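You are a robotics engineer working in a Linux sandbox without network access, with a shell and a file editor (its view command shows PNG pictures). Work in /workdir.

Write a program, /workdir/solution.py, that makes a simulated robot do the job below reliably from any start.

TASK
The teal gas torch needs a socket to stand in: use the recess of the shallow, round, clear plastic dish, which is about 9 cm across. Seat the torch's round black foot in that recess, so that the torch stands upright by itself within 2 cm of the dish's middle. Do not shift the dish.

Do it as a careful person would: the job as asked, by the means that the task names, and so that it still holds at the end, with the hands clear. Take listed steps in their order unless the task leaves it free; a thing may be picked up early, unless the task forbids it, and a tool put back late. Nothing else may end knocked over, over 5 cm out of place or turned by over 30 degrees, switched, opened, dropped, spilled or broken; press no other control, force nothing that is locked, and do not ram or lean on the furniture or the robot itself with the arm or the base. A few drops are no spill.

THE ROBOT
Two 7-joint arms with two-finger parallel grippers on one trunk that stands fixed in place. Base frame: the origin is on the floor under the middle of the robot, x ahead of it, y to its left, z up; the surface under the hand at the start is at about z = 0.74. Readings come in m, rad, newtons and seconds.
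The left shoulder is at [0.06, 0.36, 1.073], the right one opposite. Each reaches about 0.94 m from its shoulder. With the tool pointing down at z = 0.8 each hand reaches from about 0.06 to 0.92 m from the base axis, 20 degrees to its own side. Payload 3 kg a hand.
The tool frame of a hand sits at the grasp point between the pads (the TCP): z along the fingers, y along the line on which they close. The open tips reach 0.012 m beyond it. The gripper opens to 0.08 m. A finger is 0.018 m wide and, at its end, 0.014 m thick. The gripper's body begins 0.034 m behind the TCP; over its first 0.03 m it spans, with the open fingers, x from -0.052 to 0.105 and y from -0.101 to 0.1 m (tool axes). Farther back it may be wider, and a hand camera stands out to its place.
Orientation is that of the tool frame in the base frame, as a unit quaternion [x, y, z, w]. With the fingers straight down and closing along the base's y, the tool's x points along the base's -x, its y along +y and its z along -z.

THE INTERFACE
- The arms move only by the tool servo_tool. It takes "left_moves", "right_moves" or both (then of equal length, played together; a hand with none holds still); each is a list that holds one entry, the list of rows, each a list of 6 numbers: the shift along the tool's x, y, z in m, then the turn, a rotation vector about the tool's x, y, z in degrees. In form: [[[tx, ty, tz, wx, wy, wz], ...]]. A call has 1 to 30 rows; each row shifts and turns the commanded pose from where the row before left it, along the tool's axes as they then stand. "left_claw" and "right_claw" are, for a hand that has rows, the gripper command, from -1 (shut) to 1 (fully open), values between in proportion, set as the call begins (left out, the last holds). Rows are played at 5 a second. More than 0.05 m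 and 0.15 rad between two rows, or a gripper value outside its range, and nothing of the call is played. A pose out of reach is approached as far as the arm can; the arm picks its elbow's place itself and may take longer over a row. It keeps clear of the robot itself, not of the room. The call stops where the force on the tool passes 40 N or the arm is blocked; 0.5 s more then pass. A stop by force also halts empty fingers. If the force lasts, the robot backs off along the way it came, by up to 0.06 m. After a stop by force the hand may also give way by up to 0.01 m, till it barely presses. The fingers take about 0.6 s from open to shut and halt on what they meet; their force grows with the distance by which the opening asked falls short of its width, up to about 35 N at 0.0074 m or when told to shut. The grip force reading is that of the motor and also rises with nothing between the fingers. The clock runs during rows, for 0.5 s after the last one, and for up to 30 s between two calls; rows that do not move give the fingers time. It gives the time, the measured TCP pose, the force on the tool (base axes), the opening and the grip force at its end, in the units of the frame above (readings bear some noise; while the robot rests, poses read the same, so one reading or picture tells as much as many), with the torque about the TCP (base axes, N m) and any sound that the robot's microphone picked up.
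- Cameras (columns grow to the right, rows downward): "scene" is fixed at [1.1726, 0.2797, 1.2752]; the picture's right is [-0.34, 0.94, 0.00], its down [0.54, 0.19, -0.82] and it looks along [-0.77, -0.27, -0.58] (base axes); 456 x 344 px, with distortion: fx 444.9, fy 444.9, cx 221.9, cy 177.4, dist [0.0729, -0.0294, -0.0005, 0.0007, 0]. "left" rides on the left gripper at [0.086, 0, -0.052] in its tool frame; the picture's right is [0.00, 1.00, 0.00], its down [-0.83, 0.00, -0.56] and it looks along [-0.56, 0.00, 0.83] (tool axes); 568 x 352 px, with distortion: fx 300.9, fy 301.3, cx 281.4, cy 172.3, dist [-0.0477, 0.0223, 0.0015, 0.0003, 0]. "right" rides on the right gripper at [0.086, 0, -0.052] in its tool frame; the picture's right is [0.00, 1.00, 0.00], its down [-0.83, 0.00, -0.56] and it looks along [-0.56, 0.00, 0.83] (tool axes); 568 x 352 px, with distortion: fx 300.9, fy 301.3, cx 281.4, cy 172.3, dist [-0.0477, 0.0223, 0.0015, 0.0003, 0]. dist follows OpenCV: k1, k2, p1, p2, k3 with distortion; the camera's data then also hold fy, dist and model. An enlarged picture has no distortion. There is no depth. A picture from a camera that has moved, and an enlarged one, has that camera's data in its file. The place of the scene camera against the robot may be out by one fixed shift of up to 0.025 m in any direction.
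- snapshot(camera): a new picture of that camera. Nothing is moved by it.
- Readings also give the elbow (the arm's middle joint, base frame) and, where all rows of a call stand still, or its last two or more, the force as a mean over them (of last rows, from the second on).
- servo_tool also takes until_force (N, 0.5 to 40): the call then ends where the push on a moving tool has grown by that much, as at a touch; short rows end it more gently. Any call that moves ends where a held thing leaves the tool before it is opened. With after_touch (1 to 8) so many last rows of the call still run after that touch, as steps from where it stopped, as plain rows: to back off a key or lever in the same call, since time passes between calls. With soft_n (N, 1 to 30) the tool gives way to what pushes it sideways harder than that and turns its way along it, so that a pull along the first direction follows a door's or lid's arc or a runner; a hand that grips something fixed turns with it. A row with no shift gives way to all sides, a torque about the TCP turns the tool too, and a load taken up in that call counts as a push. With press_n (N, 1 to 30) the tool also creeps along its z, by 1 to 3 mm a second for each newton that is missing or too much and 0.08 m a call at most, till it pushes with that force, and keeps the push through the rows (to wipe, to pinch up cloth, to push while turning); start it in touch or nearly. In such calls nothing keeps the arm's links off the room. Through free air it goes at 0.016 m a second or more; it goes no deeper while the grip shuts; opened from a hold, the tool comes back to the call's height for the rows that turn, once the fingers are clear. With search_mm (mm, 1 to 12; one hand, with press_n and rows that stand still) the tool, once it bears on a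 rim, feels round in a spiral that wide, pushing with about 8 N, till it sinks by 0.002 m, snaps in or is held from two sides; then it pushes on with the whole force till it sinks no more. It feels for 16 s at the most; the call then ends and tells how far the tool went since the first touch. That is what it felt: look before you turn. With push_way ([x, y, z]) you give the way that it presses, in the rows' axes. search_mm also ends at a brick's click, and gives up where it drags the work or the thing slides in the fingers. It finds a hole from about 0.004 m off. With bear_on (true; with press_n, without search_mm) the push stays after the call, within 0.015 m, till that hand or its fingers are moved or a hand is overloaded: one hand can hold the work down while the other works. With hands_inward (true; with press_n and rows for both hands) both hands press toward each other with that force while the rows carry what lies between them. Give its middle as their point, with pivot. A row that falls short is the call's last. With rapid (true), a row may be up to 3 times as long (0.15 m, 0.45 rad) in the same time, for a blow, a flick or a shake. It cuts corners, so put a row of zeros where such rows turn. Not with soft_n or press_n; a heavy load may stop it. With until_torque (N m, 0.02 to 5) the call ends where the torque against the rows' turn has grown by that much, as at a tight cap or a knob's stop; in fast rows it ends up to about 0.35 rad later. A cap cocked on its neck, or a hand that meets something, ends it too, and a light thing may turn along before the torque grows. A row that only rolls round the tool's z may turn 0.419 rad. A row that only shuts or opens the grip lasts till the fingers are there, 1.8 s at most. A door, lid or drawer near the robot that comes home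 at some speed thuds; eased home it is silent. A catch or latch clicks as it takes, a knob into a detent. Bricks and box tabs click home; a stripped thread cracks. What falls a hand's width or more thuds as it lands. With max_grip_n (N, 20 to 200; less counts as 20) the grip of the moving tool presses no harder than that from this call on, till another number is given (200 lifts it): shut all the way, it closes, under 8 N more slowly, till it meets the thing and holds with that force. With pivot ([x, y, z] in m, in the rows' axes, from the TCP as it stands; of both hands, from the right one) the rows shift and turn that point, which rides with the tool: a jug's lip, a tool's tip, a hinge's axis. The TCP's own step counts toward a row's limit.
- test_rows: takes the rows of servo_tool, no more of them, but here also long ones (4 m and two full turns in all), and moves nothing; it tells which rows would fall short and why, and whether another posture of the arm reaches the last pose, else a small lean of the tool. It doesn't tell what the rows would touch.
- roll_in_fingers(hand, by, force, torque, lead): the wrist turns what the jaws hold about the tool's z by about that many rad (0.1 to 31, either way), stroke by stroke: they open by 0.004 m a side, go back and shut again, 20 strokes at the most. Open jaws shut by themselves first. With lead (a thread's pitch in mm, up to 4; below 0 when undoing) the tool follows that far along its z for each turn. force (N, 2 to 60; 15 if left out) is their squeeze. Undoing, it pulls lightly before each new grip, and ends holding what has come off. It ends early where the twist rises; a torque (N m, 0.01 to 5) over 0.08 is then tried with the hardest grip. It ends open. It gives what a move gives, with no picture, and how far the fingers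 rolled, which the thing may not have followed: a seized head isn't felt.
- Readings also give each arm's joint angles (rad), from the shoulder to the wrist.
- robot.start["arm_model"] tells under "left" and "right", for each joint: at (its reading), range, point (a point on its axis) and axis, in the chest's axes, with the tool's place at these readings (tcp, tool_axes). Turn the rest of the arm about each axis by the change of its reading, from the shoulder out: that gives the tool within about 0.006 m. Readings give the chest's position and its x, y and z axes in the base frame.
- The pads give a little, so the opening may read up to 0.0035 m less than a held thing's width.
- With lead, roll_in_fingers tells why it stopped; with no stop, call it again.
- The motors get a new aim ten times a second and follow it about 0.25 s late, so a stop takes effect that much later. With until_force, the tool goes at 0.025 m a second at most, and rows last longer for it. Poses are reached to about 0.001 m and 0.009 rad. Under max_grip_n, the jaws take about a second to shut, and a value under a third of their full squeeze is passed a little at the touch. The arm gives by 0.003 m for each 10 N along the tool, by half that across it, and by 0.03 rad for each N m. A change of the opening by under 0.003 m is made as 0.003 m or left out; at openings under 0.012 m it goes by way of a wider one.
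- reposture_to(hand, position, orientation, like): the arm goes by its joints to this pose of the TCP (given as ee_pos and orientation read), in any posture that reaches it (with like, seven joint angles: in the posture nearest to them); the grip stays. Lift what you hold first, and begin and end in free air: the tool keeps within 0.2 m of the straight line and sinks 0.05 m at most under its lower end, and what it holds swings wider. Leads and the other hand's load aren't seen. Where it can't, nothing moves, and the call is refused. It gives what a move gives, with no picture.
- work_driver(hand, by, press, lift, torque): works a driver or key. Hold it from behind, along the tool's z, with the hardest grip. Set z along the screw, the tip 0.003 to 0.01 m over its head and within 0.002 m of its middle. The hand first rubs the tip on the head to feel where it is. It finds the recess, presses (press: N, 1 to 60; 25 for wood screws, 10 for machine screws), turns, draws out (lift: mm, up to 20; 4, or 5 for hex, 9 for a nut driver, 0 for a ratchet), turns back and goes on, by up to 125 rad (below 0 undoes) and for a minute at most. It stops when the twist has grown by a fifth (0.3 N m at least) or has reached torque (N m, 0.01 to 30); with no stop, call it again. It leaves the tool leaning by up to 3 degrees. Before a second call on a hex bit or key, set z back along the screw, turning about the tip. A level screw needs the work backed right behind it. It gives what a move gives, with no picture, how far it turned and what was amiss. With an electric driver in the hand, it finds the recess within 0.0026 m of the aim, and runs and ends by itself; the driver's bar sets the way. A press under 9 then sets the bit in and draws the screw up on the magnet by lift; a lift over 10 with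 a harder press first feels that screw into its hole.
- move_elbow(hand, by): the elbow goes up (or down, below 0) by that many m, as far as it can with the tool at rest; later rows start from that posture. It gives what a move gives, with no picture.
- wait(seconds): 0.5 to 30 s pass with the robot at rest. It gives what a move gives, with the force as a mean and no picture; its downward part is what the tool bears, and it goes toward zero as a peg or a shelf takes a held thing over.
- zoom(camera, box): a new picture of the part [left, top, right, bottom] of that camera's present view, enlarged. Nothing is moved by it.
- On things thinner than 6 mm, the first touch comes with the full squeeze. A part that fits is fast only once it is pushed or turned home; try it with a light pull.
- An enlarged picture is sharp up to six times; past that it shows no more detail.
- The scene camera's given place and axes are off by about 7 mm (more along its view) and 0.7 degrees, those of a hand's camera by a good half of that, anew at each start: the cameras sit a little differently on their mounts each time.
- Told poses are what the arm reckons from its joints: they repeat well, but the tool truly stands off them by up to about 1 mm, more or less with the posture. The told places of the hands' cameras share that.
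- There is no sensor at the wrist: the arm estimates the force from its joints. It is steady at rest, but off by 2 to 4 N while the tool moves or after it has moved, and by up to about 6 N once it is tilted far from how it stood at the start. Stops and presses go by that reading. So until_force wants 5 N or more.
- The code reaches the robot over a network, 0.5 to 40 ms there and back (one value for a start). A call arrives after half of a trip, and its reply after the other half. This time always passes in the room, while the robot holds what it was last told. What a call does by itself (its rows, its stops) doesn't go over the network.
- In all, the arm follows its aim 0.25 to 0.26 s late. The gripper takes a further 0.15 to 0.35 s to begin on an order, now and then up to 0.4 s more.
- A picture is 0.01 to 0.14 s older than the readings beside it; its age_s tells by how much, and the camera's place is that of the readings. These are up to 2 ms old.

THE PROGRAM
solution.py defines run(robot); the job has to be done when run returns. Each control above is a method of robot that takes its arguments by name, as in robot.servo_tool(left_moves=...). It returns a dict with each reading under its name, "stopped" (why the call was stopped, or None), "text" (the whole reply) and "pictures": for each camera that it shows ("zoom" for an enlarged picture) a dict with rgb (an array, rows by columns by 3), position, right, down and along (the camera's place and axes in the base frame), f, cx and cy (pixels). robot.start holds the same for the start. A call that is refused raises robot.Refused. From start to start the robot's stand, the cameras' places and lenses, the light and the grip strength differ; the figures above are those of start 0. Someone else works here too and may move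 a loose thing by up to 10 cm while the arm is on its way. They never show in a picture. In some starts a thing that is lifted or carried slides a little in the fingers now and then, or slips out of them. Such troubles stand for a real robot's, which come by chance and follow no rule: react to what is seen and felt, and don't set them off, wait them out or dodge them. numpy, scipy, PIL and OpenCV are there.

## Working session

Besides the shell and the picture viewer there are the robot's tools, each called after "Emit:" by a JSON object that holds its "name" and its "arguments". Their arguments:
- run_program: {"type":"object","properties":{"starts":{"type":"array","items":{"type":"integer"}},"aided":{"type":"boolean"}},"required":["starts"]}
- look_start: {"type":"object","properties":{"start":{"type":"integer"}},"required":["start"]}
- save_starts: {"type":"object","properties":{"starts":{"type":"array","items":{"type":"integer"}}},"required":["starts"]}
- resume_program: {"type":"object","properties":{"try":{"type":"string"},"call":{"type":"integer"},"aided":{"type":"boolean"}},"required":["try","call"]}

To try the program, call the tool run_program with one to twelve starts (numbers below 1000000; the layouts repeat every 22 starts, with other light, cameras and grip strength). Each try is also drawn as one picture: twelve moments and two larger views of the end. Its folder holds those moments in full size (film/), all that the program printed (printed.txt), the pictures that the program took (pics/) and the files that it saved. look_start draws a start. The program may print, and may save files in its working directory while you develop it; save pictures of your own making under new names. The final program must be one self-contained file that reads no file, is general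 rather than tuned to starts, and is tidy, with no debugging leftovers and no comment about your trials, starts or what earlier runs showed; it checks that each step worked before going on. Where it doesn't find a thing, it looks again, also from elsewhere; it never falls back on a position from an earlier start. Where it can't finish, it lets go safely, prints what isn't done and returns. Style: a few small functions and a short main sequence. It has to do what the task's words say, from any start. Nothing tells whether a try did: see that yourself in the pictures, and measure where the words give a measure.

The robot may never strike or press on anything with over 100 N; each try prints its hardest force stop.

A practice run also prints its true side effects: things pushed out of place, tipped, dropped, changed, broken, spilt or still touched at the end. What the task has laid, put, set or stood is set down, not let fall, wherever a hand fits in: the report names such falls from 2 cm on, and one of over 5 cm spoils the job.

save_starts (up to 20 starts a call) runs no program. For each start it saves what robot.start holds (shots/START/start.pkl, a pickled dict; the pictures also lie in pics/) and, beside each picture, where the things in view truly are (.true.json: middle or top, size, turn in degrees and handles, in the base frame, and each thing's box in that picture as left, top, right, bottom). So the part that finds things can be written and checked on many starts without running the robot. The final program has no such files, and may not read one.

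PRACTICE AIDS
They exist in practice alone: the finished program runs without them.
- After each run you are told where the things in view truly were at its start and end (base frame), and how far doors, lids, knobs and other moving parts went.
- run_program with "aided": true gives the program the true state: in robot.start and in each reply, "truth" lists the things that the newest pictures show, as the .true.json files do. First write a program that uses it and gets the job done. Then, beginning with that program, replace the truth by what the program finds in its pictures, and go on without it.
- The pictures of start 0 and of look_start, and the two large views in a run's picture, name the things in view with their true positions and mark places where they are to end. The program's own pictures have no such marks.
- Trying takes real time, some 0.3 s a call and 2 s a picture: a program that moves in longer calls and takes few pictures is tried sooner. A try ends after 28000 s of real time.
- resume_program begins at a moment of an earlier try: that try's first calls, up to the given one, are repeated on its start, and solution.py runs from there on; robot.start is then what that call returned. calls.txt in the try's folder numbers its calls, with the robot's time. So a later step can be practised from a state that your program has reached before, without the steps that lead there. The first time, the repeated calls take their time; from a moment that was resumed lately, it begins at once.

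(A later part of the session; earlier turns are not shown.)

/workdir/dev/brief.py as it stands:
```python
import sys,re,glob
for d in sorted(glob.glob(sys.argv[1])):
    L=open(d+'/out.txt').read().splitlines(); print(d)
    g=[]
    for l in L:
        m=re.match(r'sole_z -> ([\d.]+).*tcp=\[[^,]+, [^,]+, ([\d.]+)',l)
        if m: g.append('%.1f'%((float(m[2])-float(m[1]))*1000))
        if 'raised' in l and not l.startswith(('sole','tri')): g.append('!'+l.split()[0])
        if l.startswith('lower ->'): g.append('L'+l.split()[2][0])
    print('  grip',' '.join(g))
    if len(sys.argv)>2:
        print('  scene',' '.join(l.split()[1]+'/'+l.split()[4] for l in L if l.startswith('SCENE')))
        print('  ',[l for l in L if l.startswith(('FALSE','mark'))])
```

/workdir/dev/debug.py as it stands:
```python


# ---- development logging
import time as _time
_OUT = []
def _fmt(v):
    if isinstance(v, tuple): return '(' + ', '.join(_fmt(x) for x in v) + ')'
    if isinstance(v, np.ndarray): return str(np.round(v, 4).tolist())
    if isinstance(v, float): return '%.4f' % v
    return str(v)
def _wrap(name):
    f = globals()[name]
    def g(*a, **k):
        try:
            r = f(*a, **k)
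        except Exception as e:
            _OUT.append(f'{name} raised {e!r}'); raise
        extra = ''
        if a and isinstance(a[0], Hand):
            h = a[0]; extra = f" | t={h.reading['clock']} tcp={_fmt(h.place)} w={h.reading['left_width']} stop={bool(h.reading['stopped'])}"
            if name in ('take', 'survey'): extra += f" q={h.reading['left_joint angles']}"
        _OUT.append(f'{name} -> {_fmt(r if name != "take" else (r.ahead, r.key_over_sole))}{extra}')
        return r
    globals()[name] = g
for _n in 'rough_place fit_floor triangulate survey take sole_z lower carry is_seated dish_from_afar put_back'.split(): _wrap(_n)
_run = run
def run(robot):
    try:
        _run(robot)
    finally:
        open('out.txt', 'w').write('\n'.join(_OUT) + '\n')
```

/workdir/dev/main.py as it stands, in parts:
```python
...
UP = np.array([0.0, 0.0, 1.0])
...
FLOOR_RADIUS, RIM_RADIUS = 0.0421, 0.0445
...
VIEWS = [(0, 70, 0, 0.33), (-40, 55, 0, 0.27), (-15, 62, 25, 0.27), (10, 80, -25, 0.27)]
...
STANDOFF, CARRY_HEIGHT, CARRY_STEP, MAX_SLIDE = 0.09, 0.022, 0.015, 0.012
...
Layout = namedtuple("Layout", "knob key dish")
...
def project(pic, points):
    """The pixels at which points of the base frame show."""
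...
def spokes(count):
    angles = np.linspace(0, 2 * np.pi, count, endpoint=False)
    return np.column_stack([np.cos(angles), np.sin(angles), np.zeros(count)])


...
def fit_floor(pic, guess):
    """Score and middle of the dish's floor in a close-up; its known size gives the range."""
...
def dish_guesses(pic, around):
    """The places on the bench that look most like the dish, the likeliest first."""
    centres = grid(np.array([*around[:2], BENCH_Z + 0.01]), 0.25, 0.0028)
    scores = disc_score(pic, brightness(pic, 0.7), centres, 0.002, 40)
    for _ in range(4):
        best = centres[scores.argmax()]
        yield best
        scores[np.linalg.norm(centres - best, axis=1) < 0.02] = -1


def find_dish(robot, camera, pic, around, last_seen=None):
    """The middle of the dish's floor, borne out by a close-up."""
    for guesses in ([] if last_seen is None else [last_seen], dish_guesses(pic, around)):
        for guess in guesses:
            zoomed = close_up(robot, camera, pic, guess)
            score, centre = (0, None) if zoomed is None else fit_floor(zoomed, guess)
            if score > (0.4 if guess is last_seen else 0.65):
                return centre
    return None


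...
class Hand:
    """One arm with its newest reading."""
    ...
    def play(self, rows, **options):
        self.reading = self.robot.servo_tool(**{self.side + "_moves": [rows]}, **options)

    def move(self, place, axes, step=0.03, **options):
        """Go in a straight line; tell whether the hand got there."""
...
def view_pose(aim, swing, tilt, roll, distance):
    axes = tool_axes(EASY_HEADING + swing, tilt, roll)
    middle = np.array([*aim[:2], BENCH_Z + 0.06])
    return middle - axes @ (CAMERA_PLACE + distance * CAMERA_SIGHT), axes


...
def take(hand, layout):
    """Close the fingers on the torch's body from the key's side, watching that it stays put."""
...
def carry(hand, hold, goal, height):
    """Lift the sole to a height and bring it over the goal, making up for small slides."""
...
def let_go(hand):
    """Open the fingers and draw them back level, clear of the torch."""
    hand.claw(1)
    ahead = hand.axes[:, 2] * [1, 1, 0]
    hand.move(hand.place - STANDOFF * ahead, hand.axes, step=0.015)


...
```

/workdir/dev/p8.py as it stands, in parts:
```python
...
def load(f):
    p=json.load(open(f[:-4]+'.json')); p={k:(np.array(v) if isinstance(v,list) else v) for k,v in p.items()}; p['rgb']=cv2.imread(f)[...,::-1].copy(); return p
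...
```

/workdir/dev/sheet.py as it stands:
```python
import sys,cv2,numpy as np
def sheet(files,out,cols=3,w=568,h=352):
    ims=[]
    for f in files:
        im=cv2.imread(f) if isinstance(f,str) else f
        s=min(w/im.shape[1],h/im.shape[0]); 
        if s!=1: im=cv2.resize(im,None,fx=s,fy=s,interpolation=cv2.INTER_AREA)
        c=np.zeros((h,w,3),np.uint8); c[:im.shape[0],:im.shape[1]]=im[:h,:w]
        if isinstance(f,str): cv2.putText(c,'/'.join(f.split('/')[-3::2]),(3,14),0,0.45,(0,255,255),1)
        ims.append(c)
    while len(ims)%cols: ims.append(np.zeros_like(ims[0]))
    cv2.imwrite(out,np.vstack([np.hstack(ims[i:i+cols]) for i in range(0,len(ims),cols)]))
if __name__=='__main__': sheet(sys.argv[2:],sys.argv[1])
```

```bash
cd /workdir; python dev/brief.py 'runs/013_*' | paste - - | cut -c6-; echo; for d in runs/013_*; do echo -n "${d:14} "; grep -E "^(fit_floor|survey|dish_from)" $d/out.txt | sed -E 's/fit_floor -> \(([0-9.]{1,4}).*/\1/; s/survey.*/S/; s/dish_from_afar -> None/a-/; s/dish_from_afar.*/a+/' | tr '\n' ' '; echo; done; tail -16 runs/013_start100/out.txt | cut -c1-200; grep -A8 -m1 '^take' runs/013_start104/out.txt | cut -c1-150
```

```text
013_start100	  grip 74.9 73.9 74.9 74.8 75.1 74.5 74.8 73.7 74.6 74.6 74.2 74.3 LT !survey
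013_start101	  grip 73.9 74.5 74.7 73.8 73.6 74.7 74.7 74.8 73.6 74.2 74.8 73.8 LT
013_start102	  grip 74.1 73.9 75.2 74.9 73.7 74.2 74.3 74.2 74.8 74.5 74.9 73.5 LT
013_start103	  grip 74.7 74.4 74.4 74.5 74.5 74.4 74.3 74.4 74.3 74.0 74.3 74.9 LT
013_start104	  grip 74.5 111.5 !carry 111.6 LT 74.3 74.8 74.5 73.6 73.5 74.2 74.3 74.1 74.6 74.5 74.3 73.8 LT
013_start105	  grip 74.0 74.9 74.8 74.6 74.2 74.3 74.6 74.0 74.7 75.4 74.8 74.5 LT
013_start106	  grip 74.6 75.5 75.0 74.5 74.9 75.0 74.5 74.9 75.0 74.1 75.3 74.9 LT
013_start107	  grip 74.0 73.9 74.1 74.5 73.5 73.8 74.0 74.2 76.4 76.1 75.4 76.2 LT
013_start108	  grip 74.7 75.2 75.7 75.6 74.4 75.2 75.1 74.8 74.8 75.7 74.4 75.4 LT
013_start109	  grip 74.3 74.2 74.2 75.0 74.3 74.6 73.7 74.6 74.5 74.2 74.2 74.9 LT
013_start110	  grip 73.4 73.3 74.0 73.1 74.0 73.7 73.2 73.7 73.1 74.0 73.7 73.1 LT
013_start111	  grip 74.1 74.1 73.9 74.4 74.3 73.8 73.9 73.8 73.9 73.8 74.4 74.0 LT

100 0.90 0.99 0.91 0.86 S 0.55 0.29 0.21 0.25 a- 0.65 0.40 0.74 0.55 S 0.69 0.52 0.73 0.53 S 
101 0.70 0.99 0.87 0.85 S 0.84 a+ 0.32 0.30 0.34 0.28 a- 0.65 0.48 0.72 0.50 S 
102 0.81 0.98 0.88 0.83 S 0.80 a+ 0.56 0.42 0.41 0.47 a- 0.58 0.53 0.74 0.63 S 
103 0.81 0.99 0.92 0.86 S 0.75 a+ 0.37 0.25 0.29 0.23 a- 0.55 0.43 0.70 0.51 S 
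104 0.83 0.99 0.91 0.82 S 0.84 a+ 0.79 0.99 0.92 0.82 S 0.83 a+ 0.53 0.39 0.41 0.37 a- 0.63 0.52 0.75 0.62 S 
105 0.76 0.99 0.93 0.84 S 0.82 a+ 0.46 0.41 0.35 0.28 a- 0.57 0.58 0.66 0.51 S 
106 0.82 0.99 0.89 0.83 S 0.79 a+ 0.36 0.32 0.24 0.40 a- 0.63 0.52 0.72 0.56 S 
107 0.82 0.99 0.92 0.83 S 0.89 a+ 0.41 0.38 0.40 0.28 a- 0.63 0.53 0.71 0.57 S 
108 0.44 0.41 0.40 0.80 0.98 0.91 0.84 S 0.80 a+ 0.49 0.43 0.28 0.41 a- 0.60 0.50 0.73 0.52 S 
109 0.81 0.98 0.90 0.83 S 0.80 a+ 0.55 0.37 0.26 0.25 a- 0.58 0.54 0.71 0.59 S 
110 0.88 0.99 0.89 0.77 S 0.79 a+ 0.38 0.38 0.33 0.31 a- 0.65 0.49 0.72 0.57 S 
111 0.86 0.98 0.91 0.82 S 0.73 a+ 0.31 0.49 0.41 0.20 a- 0.57 0.56 0.71 0.55 S 
sole_z -> 0.7514 | t=37.6 tcp=[0.8698, 0.0376, 0.8257] w=0.0391 stop=True
lower -> True | t=37.6 tcp=[0.8698, 0.0376, 0.8257] w=0.0391 stop=True
fit_floor -> (0.6507169, [0.8684, 0.037, 0.7477])
fit_floor -> (0.4032659, [0.8705, 0.044, 0.7643])
fit_floor -> (0.74374133, [0.8689, 0.04, 0.7495])
fit_floor -> (0.55756825, [0.866, 0.0373, 0.7495])
triangulate raised Setback('the views do not agree with each other')
survey raised Setback('the views do not agree with each other')
rough_place -> [0.8833, 0.0134, 0.902]
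fit_floor -> (0.6945328, [0.8671, 0.0382, 0.7491])
fit_floor -> (0.5217467, [0.8695, 0.0408, 0.7513])
fit_floor -> (0.7329426, [0.869, 0.0401, 0.7495])
fit_floor -> (0.5372418, [0.8656, 0.0372, 0.75])
triangulate -> (([0.871, 0.0367, 0.9125], [0.8529, 0.055, 0.883], [0.8712, 0.0358, 0.7505]), [0.0019, -0.0017, 0.0038, -0.0025, 0.0026, 0.0007])
survey -> ([0.871, 0.0367, 0.9125], [0.8529, 0.055, 0.883], [0.8712, 0.0358, 0.7505]) | t=62.5 tcp=[0.7602, 0.1512, 0.8883] w=0.0798 stop=False q=[-0.74, 1.218, 1.124, 1.74, 2.559, 0.374, -0.168]
is_seated -> True
take -> ([0.7071, -0.7071, 0.0], 0.1373) | t=22.1 tcp=[0.7828, -0.0762, 0.8121] w=0.039 stop=False q=[-0.037, 1.388, 0.86, 1.155, 2.367, 0.466, -0.234
sole_z -> 0.7376 | t=22.1 tcp=[0.7828, -0.0762, 0.8121] w=0.039 stop=False
sole_z -> 0.7349 | t=23.2 tcp=[0.783, -0.0759, 0.8464] w=0.039 stop=False
carry raised Setback('the torch slipped in the fingers')
sole_z -> 0.7346 | t=24.3 tcp=[0.7829, -0.0762, 0.8462] w=0.039 stop=True
lower -> True | t=24.3 tcp=[0.7829, -0.0762, 0.8462] w=0.039 stop=True
put_back -> None | t=24.3 tcp=[0.7829, -0.0762, 0.8462] w=0.039 stop=True
fit_floor -> (0.7962844, [0.8728, 0.0374, 0.7532])
fit_floor -> (0.9955506, [0.8741, 0.0339, 0.7554])
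```

```bash
cd /workdir/dev; cat > s3.py <<'E'
from p8 import *
from sheet import sheet
fs=sorted(glob.glob(f'../runs/013_start100/pics/*.png'))
print([f[-13:-4] for f in fs[-24:]])
Z=[f for f in fs if 'zoom' in f][-8:]
sheet(Z,'s.png',cols=4,w=426,h=264)
E
python s3.py
```

```text
['/046_left', '/049_left', '/051_left', '/053_left', '/055_left', '/057_left', '/061_left', '/066_left', '/067_zoom', '/069_left', '/070_zoom', '/073_left', '/074_zoom', '/076_left', '/077_zoom', '/078_left', '/082_left', '/083_zoom', '/085_left', '/086_zoom', '/089_left', '/090_zoom', '/092_left', '/093_zoom']
```

View /workdir/dev/s.png

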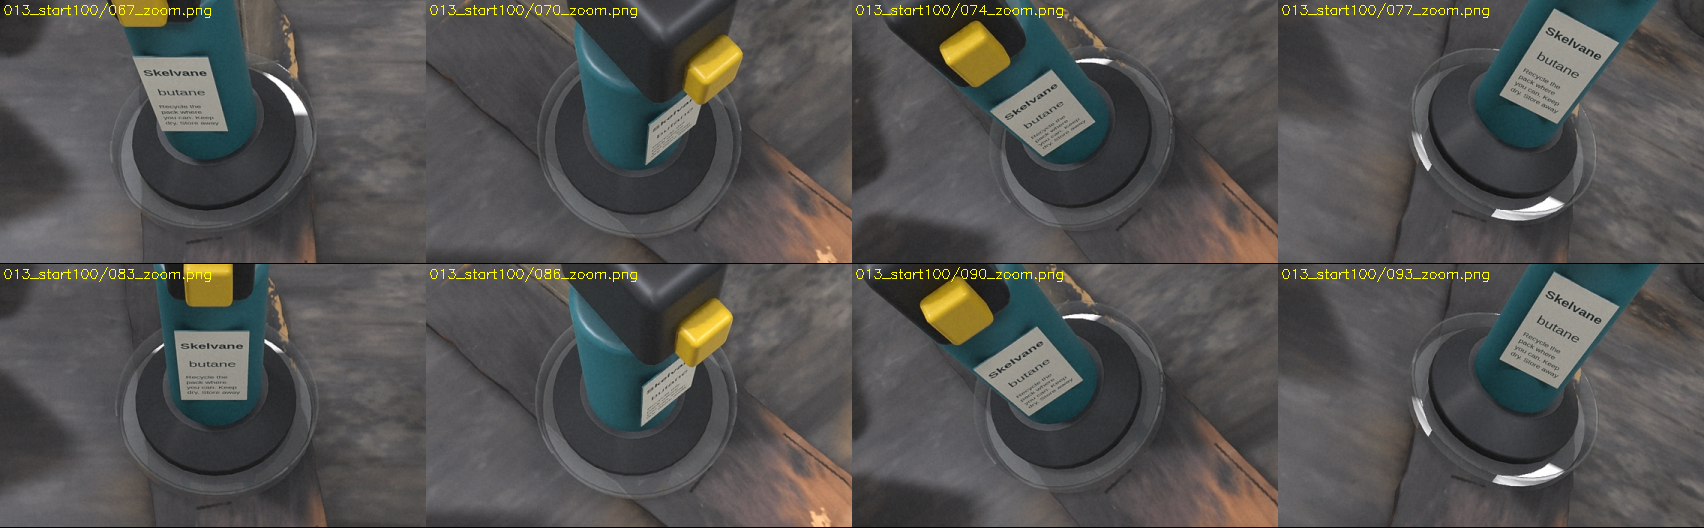

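```bash
cd /workdir/dev; python - <<'E'
s=open('main.py').read()
s=s.replace('score > (0.4 if guess is last_seen else 0.65)','score > (0.45 if guess is last_seen else 0.62)').replace('''    for _ in range(4):
        best = centres''','''    for _ in range(5):
        best = centres''')
open('main.py','w').write(s)
E
cat > mkinj.py <<'E'
import pickle,sys,numpy as np
def build(table):
    keys={tuple(np.round(pickle.load(open(f'/workdir/shots/{n}/start.pkl','rb'))['left_ee_pos'],3).tolist()):v for n,v in table.items()}
    src=open('/workdir/dev/main.py').read()+open('/workdir/dev/debug.py').read()+f'\n_TABLE={keys!r}\n'+open('/workdir/dev/inject.py').read()
    open('/workdir/solution.py','w').write(src)
build(eval(sys.argv[1]))
E
cat > inject.py <<'E'
_ST=dict(n=0,survey=0,fault=None,holding=False)
def _truth(r):
    out=[]
    for x in r.get('truth',[]):
        if x['name'] in('butane torch','clear wire dish','sooted clay tile','torch gas knob'): out.append(f"{x['name'][-5:]} {x['centre']} y{x.get('yaw')} t{x.get('tilt')}")
    return '; '.join(out)
_reach=Hand.reach
def _reach2(self,place,axes,step=0.03):
    f=_ST['fault']
    if step==0.012:
        _ST['n']+=1
        if f[0]=='slack' and _ST['n'] in f[1:]:
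            self.play([[0]*6],left_claw=0.06); _OUT.append('SLACK '+_truth(self.reading))
            self.play([[0]*6],left_claw=-1)
    _reach(self,place,axes,step)
    if step==0.012: _OUT.append('   T '+_truth(self.reading))
Hand.reach=_reach2
_sv=survey
def survey(hand,aim,dish):
    r=_sv(hand,aim,dish); f=_ST['fault']; _ST['survey']+=1; _OUT.append('   T '+_truth(hand.reading))
    if _ST['survey']==1:
        if f[0]=='torch': r=Layout(r.knob+f[1],r.key+f[1],r.dish)
        if f[0]=='dish': r=Layout(r.knob,r.key,r.dish+f[1])
        if f[0]=='move':
            h=take(hand,r); goal=r.knob+f[1]
            carry(hand,h,goal,r.dish[2]+CARRY_HEIGHT)
            ax=Rotation.from_euler('z',f[2],degrees=True).as_matrix()@h.axes; hand.move(hand.place,ax)
            hand.move(hand.place-0.045*UP,ax,0.003,until_force=7); let_go(hand)
            hand.move(*view_pose(aim,*VIEWS[0])); hand.move(*view_pose(aim,*VIEWS[3])); _OUT.append('MOVED '+_truth(hand.reading))
    return r
_run2=run
def run(robot):
    p=np.array(robot.start['left_ee_pos']); _ST['fault']=_TABLE[min(_TABLE,key=lambda k:np.linalg.norm(p-k))]
    print(_ST['fault']); _run2(robot)
E
python mkinj.py "{14:('slack',5),15:('slack',6),16:('slack',8),17:('slack',11),18:('dish',[0.007,0.007,0]),19:('dish',[0.008,-0.008,0])}"
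```

```text
(no output)
```

Emit:
{"name": "run_program", "arguments": {"starts": [14,15,16,17,18,19], "aided": true}}

```text
start 14: the program ran to its end; ended at 105 s after 136 calls; force stops 0; side effects: none; picture: runs/014_start14/film.png
truly, at the start (base frame, m): butane torch middle [0.794, -0.087, 0.818], turned -135.0 degrees; clear wire dish middle [0.87, 0.036, 0.754], turned -135.0 degrees; kitchen scale middle [0.661, -0.166, 0.749], turned -135.0 degrees; kitchen scale tare button middle [0.561, -0.144, 0.759], slid to -0.0 (shut 0.0, open 0.002); torch gas knob middle [0.783, -0.076, 0.901], turned to 0.0 degrees (shut 0.0, open 120.0); torch igniter key middle [0.765, -0.057, 0.871], slid to -0.0 (shut 0.0, open 0.005); desk lamp middle [0.884, -0.375, 0.968], turned -135.0 degrees; end drawer middle [0.75, -0.168, 0.646], slid to 0.0 (shut 0.0, open 0.32); desk lamp switch middle [0.902, -0.459, 0.762], slid to -0.0 (shut 0.0, open 0.002); steel parts cup middle [0.926, -0.177, 0.758], turned -135.0 degrees
truly, at the end (base frame, m): butane torch middle [0.881, 0.026, 0.83], turned -133.0 degrees; clear wire dish middle [0.87, 0.035, 0.754], turned -135.0 degrees; torch igniter key middle [0.851, 0.055, 0.883], slid to -0.0 (shut 0.0, open 0.005); torch gas knob middle [0.87, 0.036, 0.914], turned to 0.0 degrees (shut 0.0, open 120.0); sooted clay tile middle [0.87, 0.036, 0.744], turned -45.0 degrees; phone middle [0.992, 0.167, 0.794], turned -177.0 degrees; phone stand middle [0.992, 0.2, 0.77], turned -177.0 degrees; small plastic disc middle [0.99, 0.27, 0.742], turned -135.0 degrees; wire drawer middle [0.923, 0.007, 0.646], slid to 0.0 (shut 0.0, open 0.32); balled tissue middle [1.081, 0.192, 0.749]; kitchen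 scale middle [0.661, -0.166, 0.749], turned -135.0 degrees; kitchen scale tare button middle [0.561, -0.144, 0.759], slid to -0.0 (shut 0.0, open 0.002); brass sheet middle [1.099, 0.253, 0.74], turned -135.0 degrees; striped tissue pack middle [1.108, 0.037, 0.768]; steel parts cup middle [0.926, -0.177, 0.758], turned -135.0 degrees; red wire coil middle [1.109, 0.247, 0.759], turned -135.0 degrees
truly, parts that move: kitchen scale tare button slides from 0 (shut) to 2 (open) mm: -0 at the start, -0 to -0 on the way, -0 at the end; torch gas knob turns from 0 (shut) to 120 (open) degrees: 0 at the start, 0 to 0 on the way, 0 at the end; torch igniter key slides from 0 (shut) to 5 (open) mm: -0 at the start, -0 to -0 on the way, -0 at the end; end drawer slides from 0 (shut) to 320 (open) mm: 0 at the start, 0 to 0 on the way, 0 at the end; desk lamp switch slides from 0 (shut) to 2 (open) mm: -0 at the start, -0 to -0 on the way, -0 at the end; wire drawer slides from 0 (shut) to 320 (open) mm: 0 at the start, 0 to 0 on the way, 0 at the end; upper side drawer slides from 0 (shut) to 320 (open) mm: 45 at the start, 45 to 45 on the way, 45 at the end
('slack', 5)
Attempt 1: the torch slipped in the fingers.
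Attempt 2: the torch slipped in the fingers.
Done: the torch stands in the dish.

start 15: the program ran to its end; ended at 123 s after 170 calls; force stops 0; side effects: none; picture: runs/014_start15/film.png
truly, at the start (base frame, m): butane torch middle [0.759, -0.051, 0.818], turned -135.0 degrees; clear wire dish middle [0.834, 0.071, 0.754], turned -135.0 degrees; kitchen scale tare button middle [0.526, -0.109, 0.759], slid to -0.0 (shut 0.0, open 0.002); kitchen scale middle [0.626, -0.131, 0.749], turned -135.0 degrees; torch gas knob middle [0.748, -0.041, 0.901], turned to 0.0 degrees (shut 0.0, open 120.0); torch igniter key middle [0.729, -0.022, 0.871], slid to -0.0 (shut 0.0, open 0.005); end drawer middle [0.714, -0.132, 0.646], slid to 0.0 (shut 0.0, open 0.32); desk lamp middle [0.849, -0.34, 0.968], turned -135.0 degrees; sooted clay tile middle [0.834, 0.071, 0.744], turned -45.0 degrees; steel parts cup middle [0.891, -0.141, 0.758], turned -135.0 degrees; desk lamp switch middle [0.867, -0.424, 0.762], slid to -0.0 (shut 0.0, open 0.002)
truly, at the end (base frame, m): butane torch middle [0.851, 0.068, 0.83], turned -136.0 degrees; clear wire dish middle [0.84, 0.078, 0.754], turned -134.0 degrees; torch igniter key middle [0.822, 0.098, 0.883], slid to -0.0 (shut 0.0, open 0.005); torch gas knob middle [0.841, 0.079, 0.914], turned to 0.0 degrees (shut 0.0, open 120.0); sooted clay tile middle [0.837, 0.075, 0.744], turned -44.0 degrees; phone middle [0.956, 0.202, 0.794], turned -177.0 degrees; phone stand middle [0.956, 0.235, 0.77], turned -177.0 degrees; small plastic disc middle [0.955, 0.305, 0.742], turned -135.0 degrees; wire drawer middle [0.888, 0.042, 0.646], slid to 0.0 (shut 0.0, open 0.32); balled tissue middle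 [1.046, 0.227, 0.749]; kitchen scale middle [0.626, -0.131, 0.749], turned -135.0 degrees; brass sheet middle [1.064, 0.289, 0.74], turned -135.0 degrees; striped tissue pack middle [1.072, 0.072, 0.768]; kitchen scale tare button middle [0.526, -0.109, 0.759], slid to -0.0 (shut 0.0, open 0.002); red wire coil middle [1.074, 0.282, 0.759], turned -135.0 degrees; steel parts cup middle [0.891, -0.141, 0.758], turned -135.0 degrees
truly, parts that move: kitchen scale tare button slides from 0 (shut) to 2 (open) mm: -0 at the start, -0 to -0 on the way, -0 at the end; torch gas knob turns from 0 (shut) to 120 (open) degrees: 0 at the start, 0 to 0 on the way, 0 at the end; torch igniter key slides from 0 (shut) to 5 (open) mm: -0 at the start, -0 to -0 on the way, -0 at the end; end drawer slides from 0 (shut) to 320 (open) mm: 0 at the start, 0 to 0 on the way, 0 at the end; desk lamp switch slides from 0 (shut) to 2 (open) mm: -0 at the start, -0 to -0 on the way, -0 at the end; wire drawer slides from 0 (shut) to 320 (open) mm: 0 at the start, 0 to 0 on the way, 0 at the end
('slack', 6)
Attempt 1: the torch slipped in the fingers.
Attempt 2: the views do not agree with each other.
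Attempt 3: the views do not agree with each other.
Attempt 4: the views do not agree with each other.
Done: the torch stands in the dish.

start 16: the program ran to its end; ended at 94 s after 137 calls; force stops 0; side effects: none; picture: runs/014_start16/film.png
truly, at the start (base frame, m): butane torch middle [0.794, -0.087, 0.818], turned -135.0 degrees; clear wire dish middle [0.87, 0.036, 0.754], turned -135.0 degrees; torch gas knob middle [0.783, -0.076, 0.901], turned to 0.0 degrees (shut 0.0, open 120.0); kitchen scale tare button middle [0.561, -0.144, 0.759], slid to -0.0 (shut 0.0, open 0.002); torch igniter key middle [0.765, -0.057, 0.871], slid to -0.0 (shut 0.0, open 0.005); kitchen scale middle [0.661, -0.166, 0.749], turned -135.0 degrees; desk lamp middle [0.884, -0.375, 0.968], turned -135.0 degrees; end drawer middle [0.75, -0.168, 0.646], slid to 0.0 (shut 0.0, open 0.32); steel parts cup middle [0.926, -0.177, 0.758], turned -135.0 degrees
truly, at the end (base frame, m): butane torch middle [0.879, 0.024, 0.83], turned -145.0 degrees; clear wire dish middle [0.87, 0.036, 0.754], turned -135.0 degrees; torch igniter key middle [0.854, 0.058, 0.883], slid to -0.0 (shut 0.0, open 0.005); torch gas knob middle [0.87, 0.036, 0.914], turned to 0.0 degrees (shut 0.0, open 120.0); sooted clay tile middle [0.87, 0.036, 0.744], turned -45.0 degrees; phone middle [0.992, 0.167, 0.794], turned -177.0 degrees; phone stand middle [0.992, 0.2, 0.77], turned -177.0 degrees; small plastic disc middle [0.99, 0.27, 0.742], turned -135.0 degrees; wire drawer middle [0.923, 0.007, 0.646], slid to 0.0 (shut 0.0, open 0.32); balled tissue middle [1.081, 0.192, 0.749]; kitchen scale middle [0.661, -0.166, 0.749], turned -135.0 degrees; brass shanked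 ball burr middle [1.055, 0.307, 0.742], turned -135.0 degrees; kitchen scale tare button middle [0.561, -0.144, 0.759], slid to -0.0 (shut 0.0, open 0.002); brass sheet middle [1.099, 0.253, 0.74], turned -135.0 degrees; striped tissue pack middle [1.108, 0.037, 0.768]; steel parts cup middle [0.926, -0.177, 0.758], turned -135.0 degrees
truly, parts that move: torch gas knob turns from 0 (shut) to 120 (open) degrees: 0 at the start, 0 to 0 on the way, 0 at the end; kitchen scale tare button slides from 0 (shut) to 2 (open) mm: -0 at the start, -0 to -0 on the way, -0 at the end; torch igniter key slides from 0 (shut) to 5 (open) mm: -0 at the start, -0 to -0 on the way, -0 at the end; end drawer slides from 0 (shut) to 320 (open) mm: 0 at the start, 0 to 0 on the way, 0 at the end; wire drawer slides from 0 (shut) to 320 (open) mm: 0 at the start, 0 to 0 on the way, 0 at the end; desk lamp switch slides from 0 (shut) to 2 (open) mm: -0 at the start, -0 to -0 on the way, -0 at the end
('slack', 8)
Attempt 1: the torch slipped in the fingers.
Done: the torch stands in the dish.

start 17: the program ran to its end; ended at 51 s after 72 calls; force stops 0; side effects: none; picture: runs/014_start17/film.png
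truly, at the start (base frame, m): butane torch middle [0.759, -0.051, 0.818], turned -135.0 degrees; clear wire dish middle [0.834, 0.071, 0.754], turned -135.0 degrees; torch gas knob middle [0.748, -0.041, 0.901], turned to 0.0 degrees (shut 0.0, open 120.0); torch igniter key middle [0.729, -0.022, 0.871], slid to -0.0 (shut 0.0, open 0.005); kitchen scale middle [0.626, -0.131, 0.749], turned -135.0 degrees; kitchen scale tare button middle [0.526, -0.109, 0.759], slid to -0.0 (shut 0.0, open 0.002); desk lamp middle [0.849, -0.34, 0.968], turned -135.0 degrees; steel parts cup middle [0.891, -0.141, 0.758], turned -135.0 degrees; desk lamp switch middle [0.867, -0.424, 0.762], slid to -0.0 (shut 0.0, open 0.002); end drawer middle [0.714, -0.132, 0.646], slid to 0.0 (shut 0.0, open 0.32)
truly, at the end (base frame, m): butane torch middle [0.844, 0.06, 0.83], turned -136.0 degrees; clear wire dish middle [0.834, 0.071, 0.754], turned -135.0 degrees; torch igniter key middle [0.815, 0.09, 0.883], slid to -0.0 (shut 0.0, open 0.005); torch gas knob middle [0.834, 0.071, 0.914], turned to 0.0 degrees (shut 0.0, open 120.0); sooted clay tile middle [0.834, 0.071, 0.744], turned -45.0 degrees; phone middle [0.956, 0.202, 0.794], turned -177.0 degrees; phone stand middle [0.956, 0.235, 0.77], turned -177.0 degrees; small plastic disc middle [0.955, 0.305, 0.742], turned -135.0 degrees; wire drawer middle [0.888, 0.042, 0.646], slid to 0.0 (shut 0.0, open 0.32); balled tissue middle [1.046, 0.227, 0.749]; kitchen scale middle [0.626, -0.131, 0.749], turned -135.0 degrees; brass shanked ball burr middle [1.02, 0.343, 0.742], turned -135.0 degrees; kitchen scale tare button middle [0.526, -0.109, 0.759], slid to -0.0 (shut 0.0, open 0.002); striped tissue pack middle [1.072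, 0.072, 0.768]; brass sheet middle [1.064, 0.289, 0.74], turned -135.0 degrees; steel parts cup middle [0.891, -0.141, 0.758], turned -135.0 degrees
truly, parts that move: torch gas knob turns from 0 (shut) to 120 (open) degrees: 0 at the start, 0 to 0 on the way, 0 at the end; torch igniter key slides from 0 (shut) to 5 (open) mm: -0 at the start, -0 to -0 on the way, -0 at the end; kitchen scale tare button slides from 0 (shut) to 2 (open) mm: -0 at the start, -0 to -0 on the way, -0 at the end; desk lamp switch slides from 0 (shut) to 2 (open) mm: -0 at the start, -0 to -0 on the way, -0 at the end; end drawer slides from 0 (shut) to 320 (open) mm: 0 at the start, 0 to 0 on the way, 0 at the end; wire drawer slides from 0 (shut) to 320 (open) mm: 0 at the start, 0 to 0 on the way, 0 at the end
('slack', 11)
Done: the torch stands in the dish.

start 18: the program ran to its end; ended at 104 s after 157 calls; force stops 0; side effects: none; picture: runs/014_start18/film.png
truly, at the start (base frame, m): butane torch middle [0.759, -0.051, 0.818], turned -135.0 degrees; clear wire dish middle [0.834, 0.071, 0.754], turned -135.0 degrees; torch gas knob middle [0.748, -0.041, 0.901], turned to 0.0 degrees (shut 0.0, open 120.0); kitchen scale tare button middle [0.526, -0.109, 0.759], slid to -0.0 (shut 0.0, open 0.002); kitchen scale middle [0.626, -0.131, 0.749], turned -135.0 degrees; torch igniter key middle [0.729, -0.022, 0.871], slid to -0.0 (shut 0.0, open 0.005); desk lamp middle [0.849, -0.34, 0.968], turned -135.0 degrees; end drawer middle [0.714, -0.132, 0.646], slid to 0.0 (shut 0.0, open 0.32); steel parts cup middle [0.891, -0.141, 0.758], turned -135.0 degrees
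truly, at the end (base frame, m): butane torch middle [0.845, 0.06, 0.83], turned -135.0 degrees; clear wire dish middle [0.835, 0.071, 0.754], turned -135.0 degrees; torch igniter key middle [0.816, 0.09, 0.883], slid to -0.0 (shut 0.0, open 0.005); torch gas knob middle [0.835, 0.071, 0.914], turned to 0.0 degrees (shut 0.0, open 120.0); sooted clay tile middle [0.834, 0.071, 0.744], turned -45.0 degrees; phone middle [0.956, 0.202, 0.794], turned -177.0 degrees; phone stand middle [0.956, 0.235, 0.77], turned -177.0 degrees; small plastic disc middle [0.955, 0.305, 0.742], turned -135.0 degrees; wire drawer middle [0.888, 0.042, 0.646], slid to 0.0 (shut 0.0, open 0.32); balled tissue middle [1.046, 0.227, 0.749]; kitchen scale middle [0.626, -0.131, 0.749], turned -135.0 degrees; brass shanked ball burr middle [1.02, 0.343, 0.742], turned -135.0 degrees; kitchen scale tare button middle [0.526, -0.109, 0.759], slid to -0.0 (shut 0.0, open 0.002); striped tissue pack middle [1.072, 0.072, 0.768]; brass sheet middle [1.064, 0.289, 0.74], turned -135.0 degrees; steel parts cup middle [0.891, -0.141, 0.758], turned -135.0 degrees
truly, parts that move: torch gas knob turns from 0 (shut) to 120 (open) degrees: 0 at the start, 0 to 0 on the way, 0 at the end; kitchen scale tare button slides from 0 (shut) to 2 (open) mm: -0 at the start, -0 to -0 on the way, -0 at the end; torch igniter key slides from 0 (shut) to 5 (open) mm: -0 at the start, -0 to -0 on the way, -0 at the end; end drawer slides from 0 (shut) to 320 (open) mm: 0 at the start, 0 to 0 on the way, 0 at the end; wire drawer slides from 0 (shut) to 320 (open) mm: 0 at the start, 0 to 0 on the way, 0 at the end; desk lamp switch slides from 0 (shut) to 2 (open) mm: -0 at the start, -0 to -0 on the way, -0 at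 the end
('dish', [0.007, 0.007, 0])
Attempt 1: the foot did not come to rest on the dish's floor.
Done: the torch stands in the dish.

start 19: the program ran to its end; ended at 73 s after 103 calls; force stops 0; side effects: none; picture: runs/014_start19/film.png
truly, at the start (base frame, m): butane torch middle [0.759, -0.051, 0.818], turned -135.0 degrees; clear wire dish middle [0.834, 0.071, 0.754], turned -135.0 degrees; torch gas knob middle [0.748, -0.041, 0.901], turned to 0.0 degrees (shut 0.0, open 120.0); kitchen scale tare button middle [0.526, -0.109, 0.759], slid to -0.0 (shut 0.0, open 0.002); torch igniter key middle [0.729, -0.022, 0.871], slid to -0.0 (shut 0.0, open 0.005); kitchen scale middle [0.626, -0.131, 0.749], turned -135.0 degrees; end drawer middle [0.714, -0.132, 0.646], slid to 0.0 (shut 0.0, open 0.32); sooted clay tile middle [0.834, 0.071, 0.744], turned -45.0 degrees; desk lamp middle [0.849, -0.34, 0.968], turned -135.0 degrees; steel parts cup middle [0.891, -0.141, 0.758], turned -135.0 degrees; phone middle [0.956, 0.202, 0.794], turned -177.0 degrees
truly, at the end (base frame, m): butane torch middle [0.845, 0.059, 0.83], turned -142.0 degrees; clear wire dish middle [0.834, 0.071, 0.754], turned -135.0 degrees; torch igniter key middle [0.819, 0.091, 0.883], slid to -0.0 (shut 0.0, open 0.005); torch gas knob middle [0.835, 0.07, 0.914], turned to 0.0 degrees (shut 0.0, open 120.0); sooted clay tile middle [0.834, 0.071, 0.744], turned -45.0 degrees; phone middle [0.956, 0.202, 0.794], turned -177.0 degrees; phone stand middle [0.956, 0.235, 0.77], turned -177.0 degrees; small plastic disc middle [0.955, 0.305, 0.742], turned -135.0 degrees; wire drawer middle [0.888, 0.042, 0.646], slid to 0.0 (shut 0.0, open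 0.32); balled tissue middle [1.046, 0.227, 0.749]; kitchen scale middle [0.626, -0.131, 0.749], turned -135.0 degrees; brass shanked ball burr middle [1.02, 0.343, 0.742], turned -135.0 degrees; kitchen scale tare button middle [0.526, -0.109, 0.759], slid to -0.0 (shut 0.0, open 0.002); striped tissue pack middle [1.072, 0.072, 0.768]; brass sheet middle [1.064, 0.289, 0.74], turned -135.0 degrees; steel parts cup middle [0.891, -0.141, 0.758], turned -135.0 degrees
truly, parts that move: torch gas knob turns from 0 (shut) to 120 (open) degrees: 0 at the start, 0 to 0 on the way, 0 at the end; kitchen scale tare button slides from 0 (shut) to 2 (open) mm: -0 at the start, -0 to -0 on the way, -0 at the end; torch igniter key slides from 0 (shut) to 5 (open) mm: -0 at the start, -0 to -0 on the way, -0 at the end; end drawer slides from 0 (shut) to 320 (open) mm: 0 at the start, 0 to 0 on the way, 0 at the end; wire drawer slides from 0 (shut) to 320 (open) mm: 0 at the start, 0 to 0 on the way, 0 at the end; desk lamp switch slides from 0 (shut) to 2 (open) mm: -0 at the start, -0 to -0 on the way, -0 at the end
('dish', [0.008, -0.008, 0])
Attempt 1: the torch slipped in the fingers.
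Done: the torch stands in the dish.
```

```bash
cd /workdir; python dev/brief.py 'runs/014_*' | paste - - | cut -c6-; echo; sed -n '/SLACK/,$p' runs/014_start15/out.txt | grep -E "SLACK|   T|fit_floor|triang|put_back|rough" | cut -c1-210 | awk 'NR<=4 || NR>8' | head -42; echo; sed -n '/SLACK/,$p' runs/014_start14/out.txt | grep -E "SLACK|   T|lower" | head -4 | cut -c1-210; sed -n '/SLACK/,$p' runs/014_start16/out.txt | grep -E "SLACK|   T|lower" | head -4 | cut -c1-210
```

```text
014_start14	  grip 74.4 109.0 !carry 108.8 LT 74.0 74.4 74.0 73.5 109.3 !carry 109.2 LT 74.8 75.4 75.2 74.9 74.4 74.7 75.4 75.7 74.7 LT
014_start15	  grip 73.1 72.6 72.8 72.5 73.3 73.7 108.0 !carry 107.9 107.3 107.8 108.1 107.7 107.6 107.8 LT !survey !survey !survey 74.4 74.3 74.6 74.1 74.3 74.6 74.6 75.4 74.5 74.4 74.2 75.0 74.8 LT
014_start16	  grip 74.3 74.8 75.2 75.1 75.2 74.8 75.8 75.1 88.5 !carry 88.5 88.4 88.7 88.7 88.3 88.7 88.4 88.5 88.2 LT 74.2 74.2 73.6 73.4 73.6 73.5 74.4 73.5 73.8 73.3 74.0 73.7 LT
014_start17	  grip 74.1 73.2 73.3 73.5 73.0 72.6 73.6 73.8 73.8 73.1 72.7 89.8 LT
014_start18	  grip 75.0 75.3 74.9 75.2 74.8 75.5 75.0 74.8 75.4 74.8 74.6 75.0 75.6 75.4 LF 75.4 74.6 74.4 74.9 75.3 74.6 75.5 74.7 74.2 74.6 74.9 74.6 74.7 LT 75.0 75.2 75.5 75.4 75.3 75.4 75.3 75.0 75.0 75.3 75.2 75.3 LT
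014_start19	  grip 73.8 97.5 !carry 97.8 LT 74.7 77.1 76.9 77.2 77.2 76.8 76.2 77.2 77.2 77.7 77.2 77.1 LT

SLACK torch [0.793, -0.008, 0.818] y-135.0 t0;  dish [0.834, 0.071, 0.754] y-135.0 t0;  knob [0.782, 0.003, 0.901] yNone tNone;  tile [0.834, 0.071, 0.744] y-45.0 t0
   T torch [0.801, 0.002, 0.818] y-135.0 t0;  dish [0.835, 0.072, 0.754] y-135.0 t0;  knob [0.791, 0.013, 0.901] yNone tNone;  tile [0.835, 0.072, 0.744] y-45.0 t0
   T torch [0.802, 0.004, 0.851] y-135.0 t1;  dish [0.84, 0.078, 0.754] y-134.0 t0;  knob [0.792, 0.013, 0.934] yNone tNone;  tile [0.837, 0.075, 0.744] y-44.0 t0
   T torch [0.794, -0.009, 0.852] y-135.0 t0;  dish [0.84, 0.078, 0.754] y-134.0 t0;  knob [0.783, 0.001, 0.935] yNone tNone;  tile [0.837, 0.075, 0.744] y-44.0 t0
put_back -> None | t=40.5 tcp=[0.7476, -0.0412, 0.8467] w=0.0391 stop=True
fit_floor -> (0.7730604, [0.8277, 0.085, 0.7755])
fit_floor -> (0.74827933, [0.8393, 0.0828, 0.7554])
fit_floor -> (0.8841963, [0.8412, 0.0822, 0.7496])
fit_floor -> (0.8400516, [0.8366, 0.0796, 0.7475])
triangulate raised Setback('the views do not agree with each other')
rough_place -> [0.7419, -0.0248, 0.902]
fit_floor -> (0.6876517, [0.8465, 0.0801, 0.7389])
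fit_floor -> (0.9936722, [0.8413, 0.0813, 0.7495])
fit_floor -> (0.89450604, [0.8414, 0.0817, 0.7488])
fit_floor -> (0.83070236, [0.8366, 0.0803, 0.7473])
triangulate raised Setback('the views do not agree with each other')
rough_place -> [0.7417, -0.0248, 0.902]
fit_floor -> (0.71746624, [0.8461, 0.0801, 0.7391])
fit_floor -> (0.99549586, [0.8415, 0.0819, 0.7495])
fit_floor -> (0.89826006, [0.8413, 0.0814, 0.749])
fit_floor -> (0.83718735, [0.8367, 0.0798, 0.7475])
triangulate raised Setback('the views do not agree with each other')
rough_place -> [0.7421, -0.0254, 0.902]
fit_floor -> (0.77180827, [0.8449, 0.0805, 0.7411])
fit_floor -> (0.99459, [0.8415, 0.0817, 0.7498])
fit_floor -> (0.9026413, [0.8416, 0.0818, 0.7496])
fit_floor -> (0.816106, [0.8364, 0.08, 0.7478])
triangulate -> (([0.7493, -0.0445, 0.9002], [0.7309, -0.0255, 0.8712], [0.8401, 0.0778, 0.75]), [0.0035, 0.0018, 0.0008, -0.0005, 0.002, -0.0016])
   T torch [0.76, -0.054, 0.818] y-135.0 t0;  dish [0.84, 0.078, 0.754] y-134.0 t0;  knob [0.749, -0.043, 0.901] yNone tNone;  tile [0.837, 0.075, 0.744] y-44.0 t0
fit_floor -> (0.9740722, [0.8347, 0.1027, 0.7884])
   T torch [0.759, -0.054, 0.852] y-135.0 t0;  dish [0.84, 0.078, 0.754] y-134.0 t0;  knob [0.749, -0.044, 0.935] yNone tNone;  tile [0.837, 0.075, 0.744] y-44.0 t0
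   T torch [0.768, -0.043, 0.851] y-135.0 t1;  dish [0.84, 0.078, 0.754] y-134.0 t0;  knob [0.758, -0.032, 0.934] yNone tNone;  tile [0.837, 0.075, 0.744] y-44.0 t0
   T torch [0.776, -0.032, 0.852] y-136.0 t0;  dish [0.84, 0.078, 0.754] y-134.0 t0;  knob [0.766, -0.021, 0.936] yNone tNone;  tile [0.837, 0.075, 0.744] y-44.0 t0
   T torch [0.784, -0.021, 0.851] y-135.0 t0;  dish [0.84, 0.078, 0.754] y-134.0 t0;  knob [0.774, -0.01, 0.935] yNone tNone;  tile [0.837, 0.075, 0.744] y-44.0 t0
   T torch [0.793, -0.01, 0.852] y-135.0 t0;  dish [0.84, 0.078, 0.754] y-134.0 t0;  knob [0.782, 0.0, 0.935] yNone tNone;  tile [0.837, 0.075, 0.744] y-44.0 t0
   T torch [0.801, 0.001, 0.852] y-135.0 t0;  dish [0.84, 0.078, 0.754] y-134.0 t0;  knob [0.791, 0.012, 0.935] yNone tNone;  tile [0.837, 0.075, 0.744] y-44.0 t0
   T torch [0.809, 0.012, 0.852] y-135.0 t1;  dish [0.84, 0.078, 0.754] y-134.0 t0;  knob [0.798, 0.024, 0.935] yNone tNone;  tile [0.837, 0.075, 0.744] y-44.0 t0
   T torch [0.817, 0.023, 0.852] y-135.0 t0;  dish [0.84, 0.078, 0.754] y-134.0 t0;  knob [0.807, 0.034, 0.936] yNone tNone;  tile [0.837, 0.075, 0.744] y-44.0 t0
   T torch [0.825, 0.035, 0.852] y-135.0 t0;  dish [0.84, 0.078, 0.754] y-134.0 t0;  knob [0.815, 0.045, 0.936] yNone tNone;  tile [0.837, 0.075, 0.744] y-44.0 t0
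   T torch [0.834, 0.046, 0.852] y-135.0 t0;  dish [0.84, 0.078, 0.754] y-134.0 t0;  knob [0.824, 0.057, 0.936] yNone tNone;  tile [0.837, 0.075, 0.744] y-44.0 t0
   T torch [0.842, 0.056, 0.851] y-136.0 t0;  dish [0.84, 0.078, 0.754] y-134.0 t0;  knob [0.832, 0.067, 0.934] yNone tNone;  tile [0.837, 0.075, 0.744] y-44.0 t0
   T torch [0.85, 0.068, 0.853] y-136.0 t0;  dish [0.84, 0.078, 0.754] y-134.0 t0;  knob [0.839, 0.079, 0.936] yNone tNone;  tile [0.837, 0.075, 0.744] y-44.0 t0

SLACK torch [0.813, -0.062, 0.818] y-133.0 t0;  dish [0.87, 0.036, 0.754] y-135.0 t0;  knob [0.802, -0.052, 0.901] yNone tNone;  tile [0.87, 0.036, 0.744] y-45.0 t0
   T torch [0.821, -0.052, 0.818] y-133.0 t0;  dish [0.87, 0.036, 0.754] y-135.0 t0;  knob [0.81, -0.042, 0.901] yNone tNone;  tile [0.87, 0.036, 0.744] y-45.0 t0
lower -> True | t=56.1 tcp=[0.8085, -0.0394, 0.8471] w=0.0393 stop=True
   T torch [0.821, -0.052, 0.818] y-133.0 t0;  dish [0.87, 0.036, 0.754] y-135.0 t0;  knob [0.811, -0.042, 0.901] yNone tNone;  tile [0.87, 0.036, 0.744] y-45.0 t0
SLACK torch [0.847, -0.025, 0.836] y-145.0 t5;  dish [0.87, 0.036, 0.754] y-135.0 t0;  knob [0.835, -0.019, 0.92] yNone tNone;  tile [0.87, 0.036, 0.744] y-45.0 t0
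   T torch [0.855, -0.015, 0.838] y-144.0 t1;  dish [0.87, 0.036, 0.754] y-135.0 t1;  knob [0.846, -0.004, 0.921] yNone tNone;  tile [0.87, 0.036, 0.744] y-45.0 t0
   T torch [0.855, -0.015, 0.847] y-144.0 t1;  dish [0.87, 0.036, 0.754] y-135.0 t0;  knob [0.847, -0.004, 0.931] yNone tNone;  tile [0.87, 0.036, 0.744] y-45.0 t0
   T torch [0.847, -0.025, 0.85] y-144.0 t1;  dish [0.87, 0.036, 0.754] y-135.0 t0;  knob [0.838, -0.014, 0.934] yNone tNone;  tile [0.87, 0.036, 0.744] y-45.0 t0
```

```bash
cd /workdir/dev; cat > s3.py <<'E'
from p8 import *
from sheet import sheet
fs=sorted(glob.glob(f'../runs/014_start15/pics/*.png'))
Z=[f for f in fs if 'zoom' in f]
print([f[-12:-9] for f in Z])
i=[k for k,f in enumerate(Z) if int(f[-12:-9])>60][0]
sheet(Z[i:i+8],'s.png',cols=4,w=426,h=264)
E
python s3.py
```

```text
['007', '010', '014', '017', '019', '068', '072', '075', '078', '084', '087', '090', '094', '099', '103', '106', '109', '115', '118', '122', '125', '127', '166', '167', '168', '169', '170', '178', '181', '184', '188']
```

View /workdir/dev/s.png

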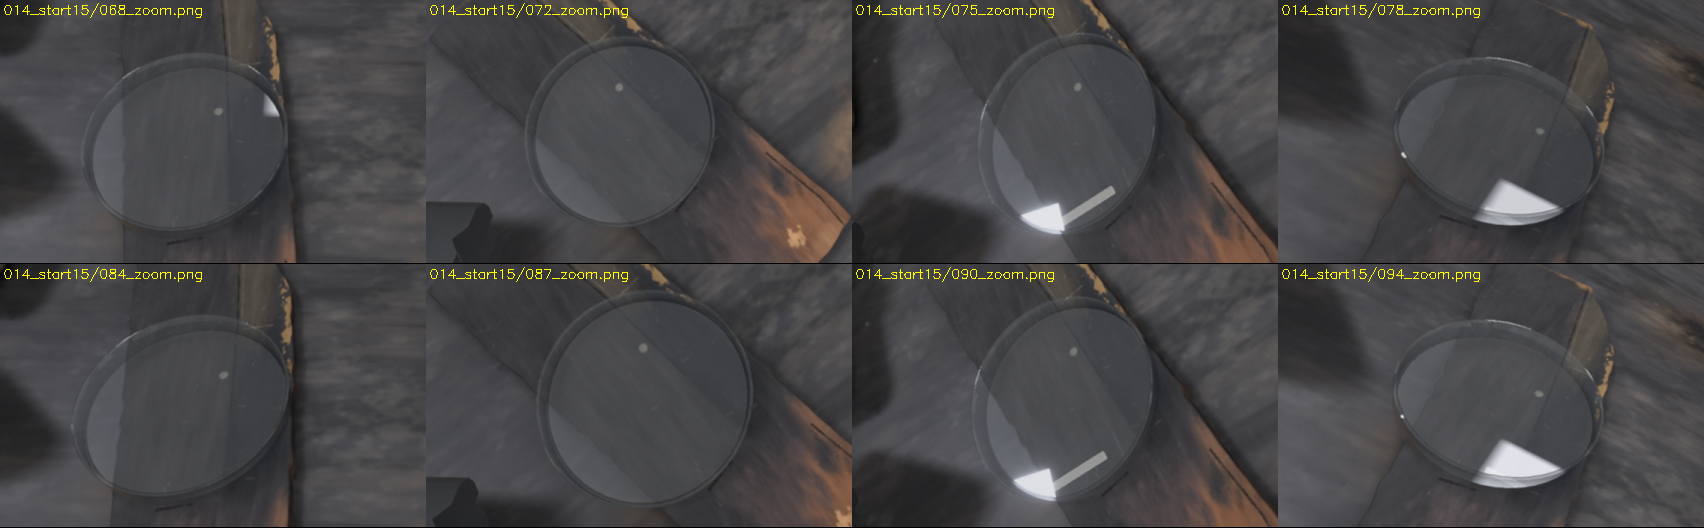

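```bash
cd /workdir/dev; cat > s4.py <<'E'
from p8 import *
from sheet import sheet
ims=[]
for f,g in (('014_start15/pics/068',[0.8345,0.0705,0.75]),('014_start15/pics/084',[0.8345,0.0705,0.75]),('013_start100/pics/070',[0.8684, 0.037, 0.7477])):
    pic=load(f'../runs/{f}_zoom.png'); s,c=fit_floor(pic,np.array(g)); print(s,c*1000,pic['rgb'].shape)
    im=np.clip((pic['rgb'][...,::-1].astype(float)-30)*3,0,255).astype(np.uint8); im=cv2.resize(im,None,fx=2,fy=2,interpolation=cv2.INTER_CUBIC)
    for u in project(pic,c+FLOOR_RADIUS*spokes(60)): cv2.circle(im,tuple(int(round(v*2+.5)) for v in u),2,(0,0,255),-1)
    ims.append(im[:,200:950])
sheet(ims,'s.png',cols=3,w=600,h=564)
E
python s4.py
```

```text
0.835232 [838.9  81.2 748.1] (351, 568, 3)
0.657677 [840.5  81.7 746.1] (351, 568, 3)
0.4071421 [870.6  44.1 764.6] (351, 568, 3)
```

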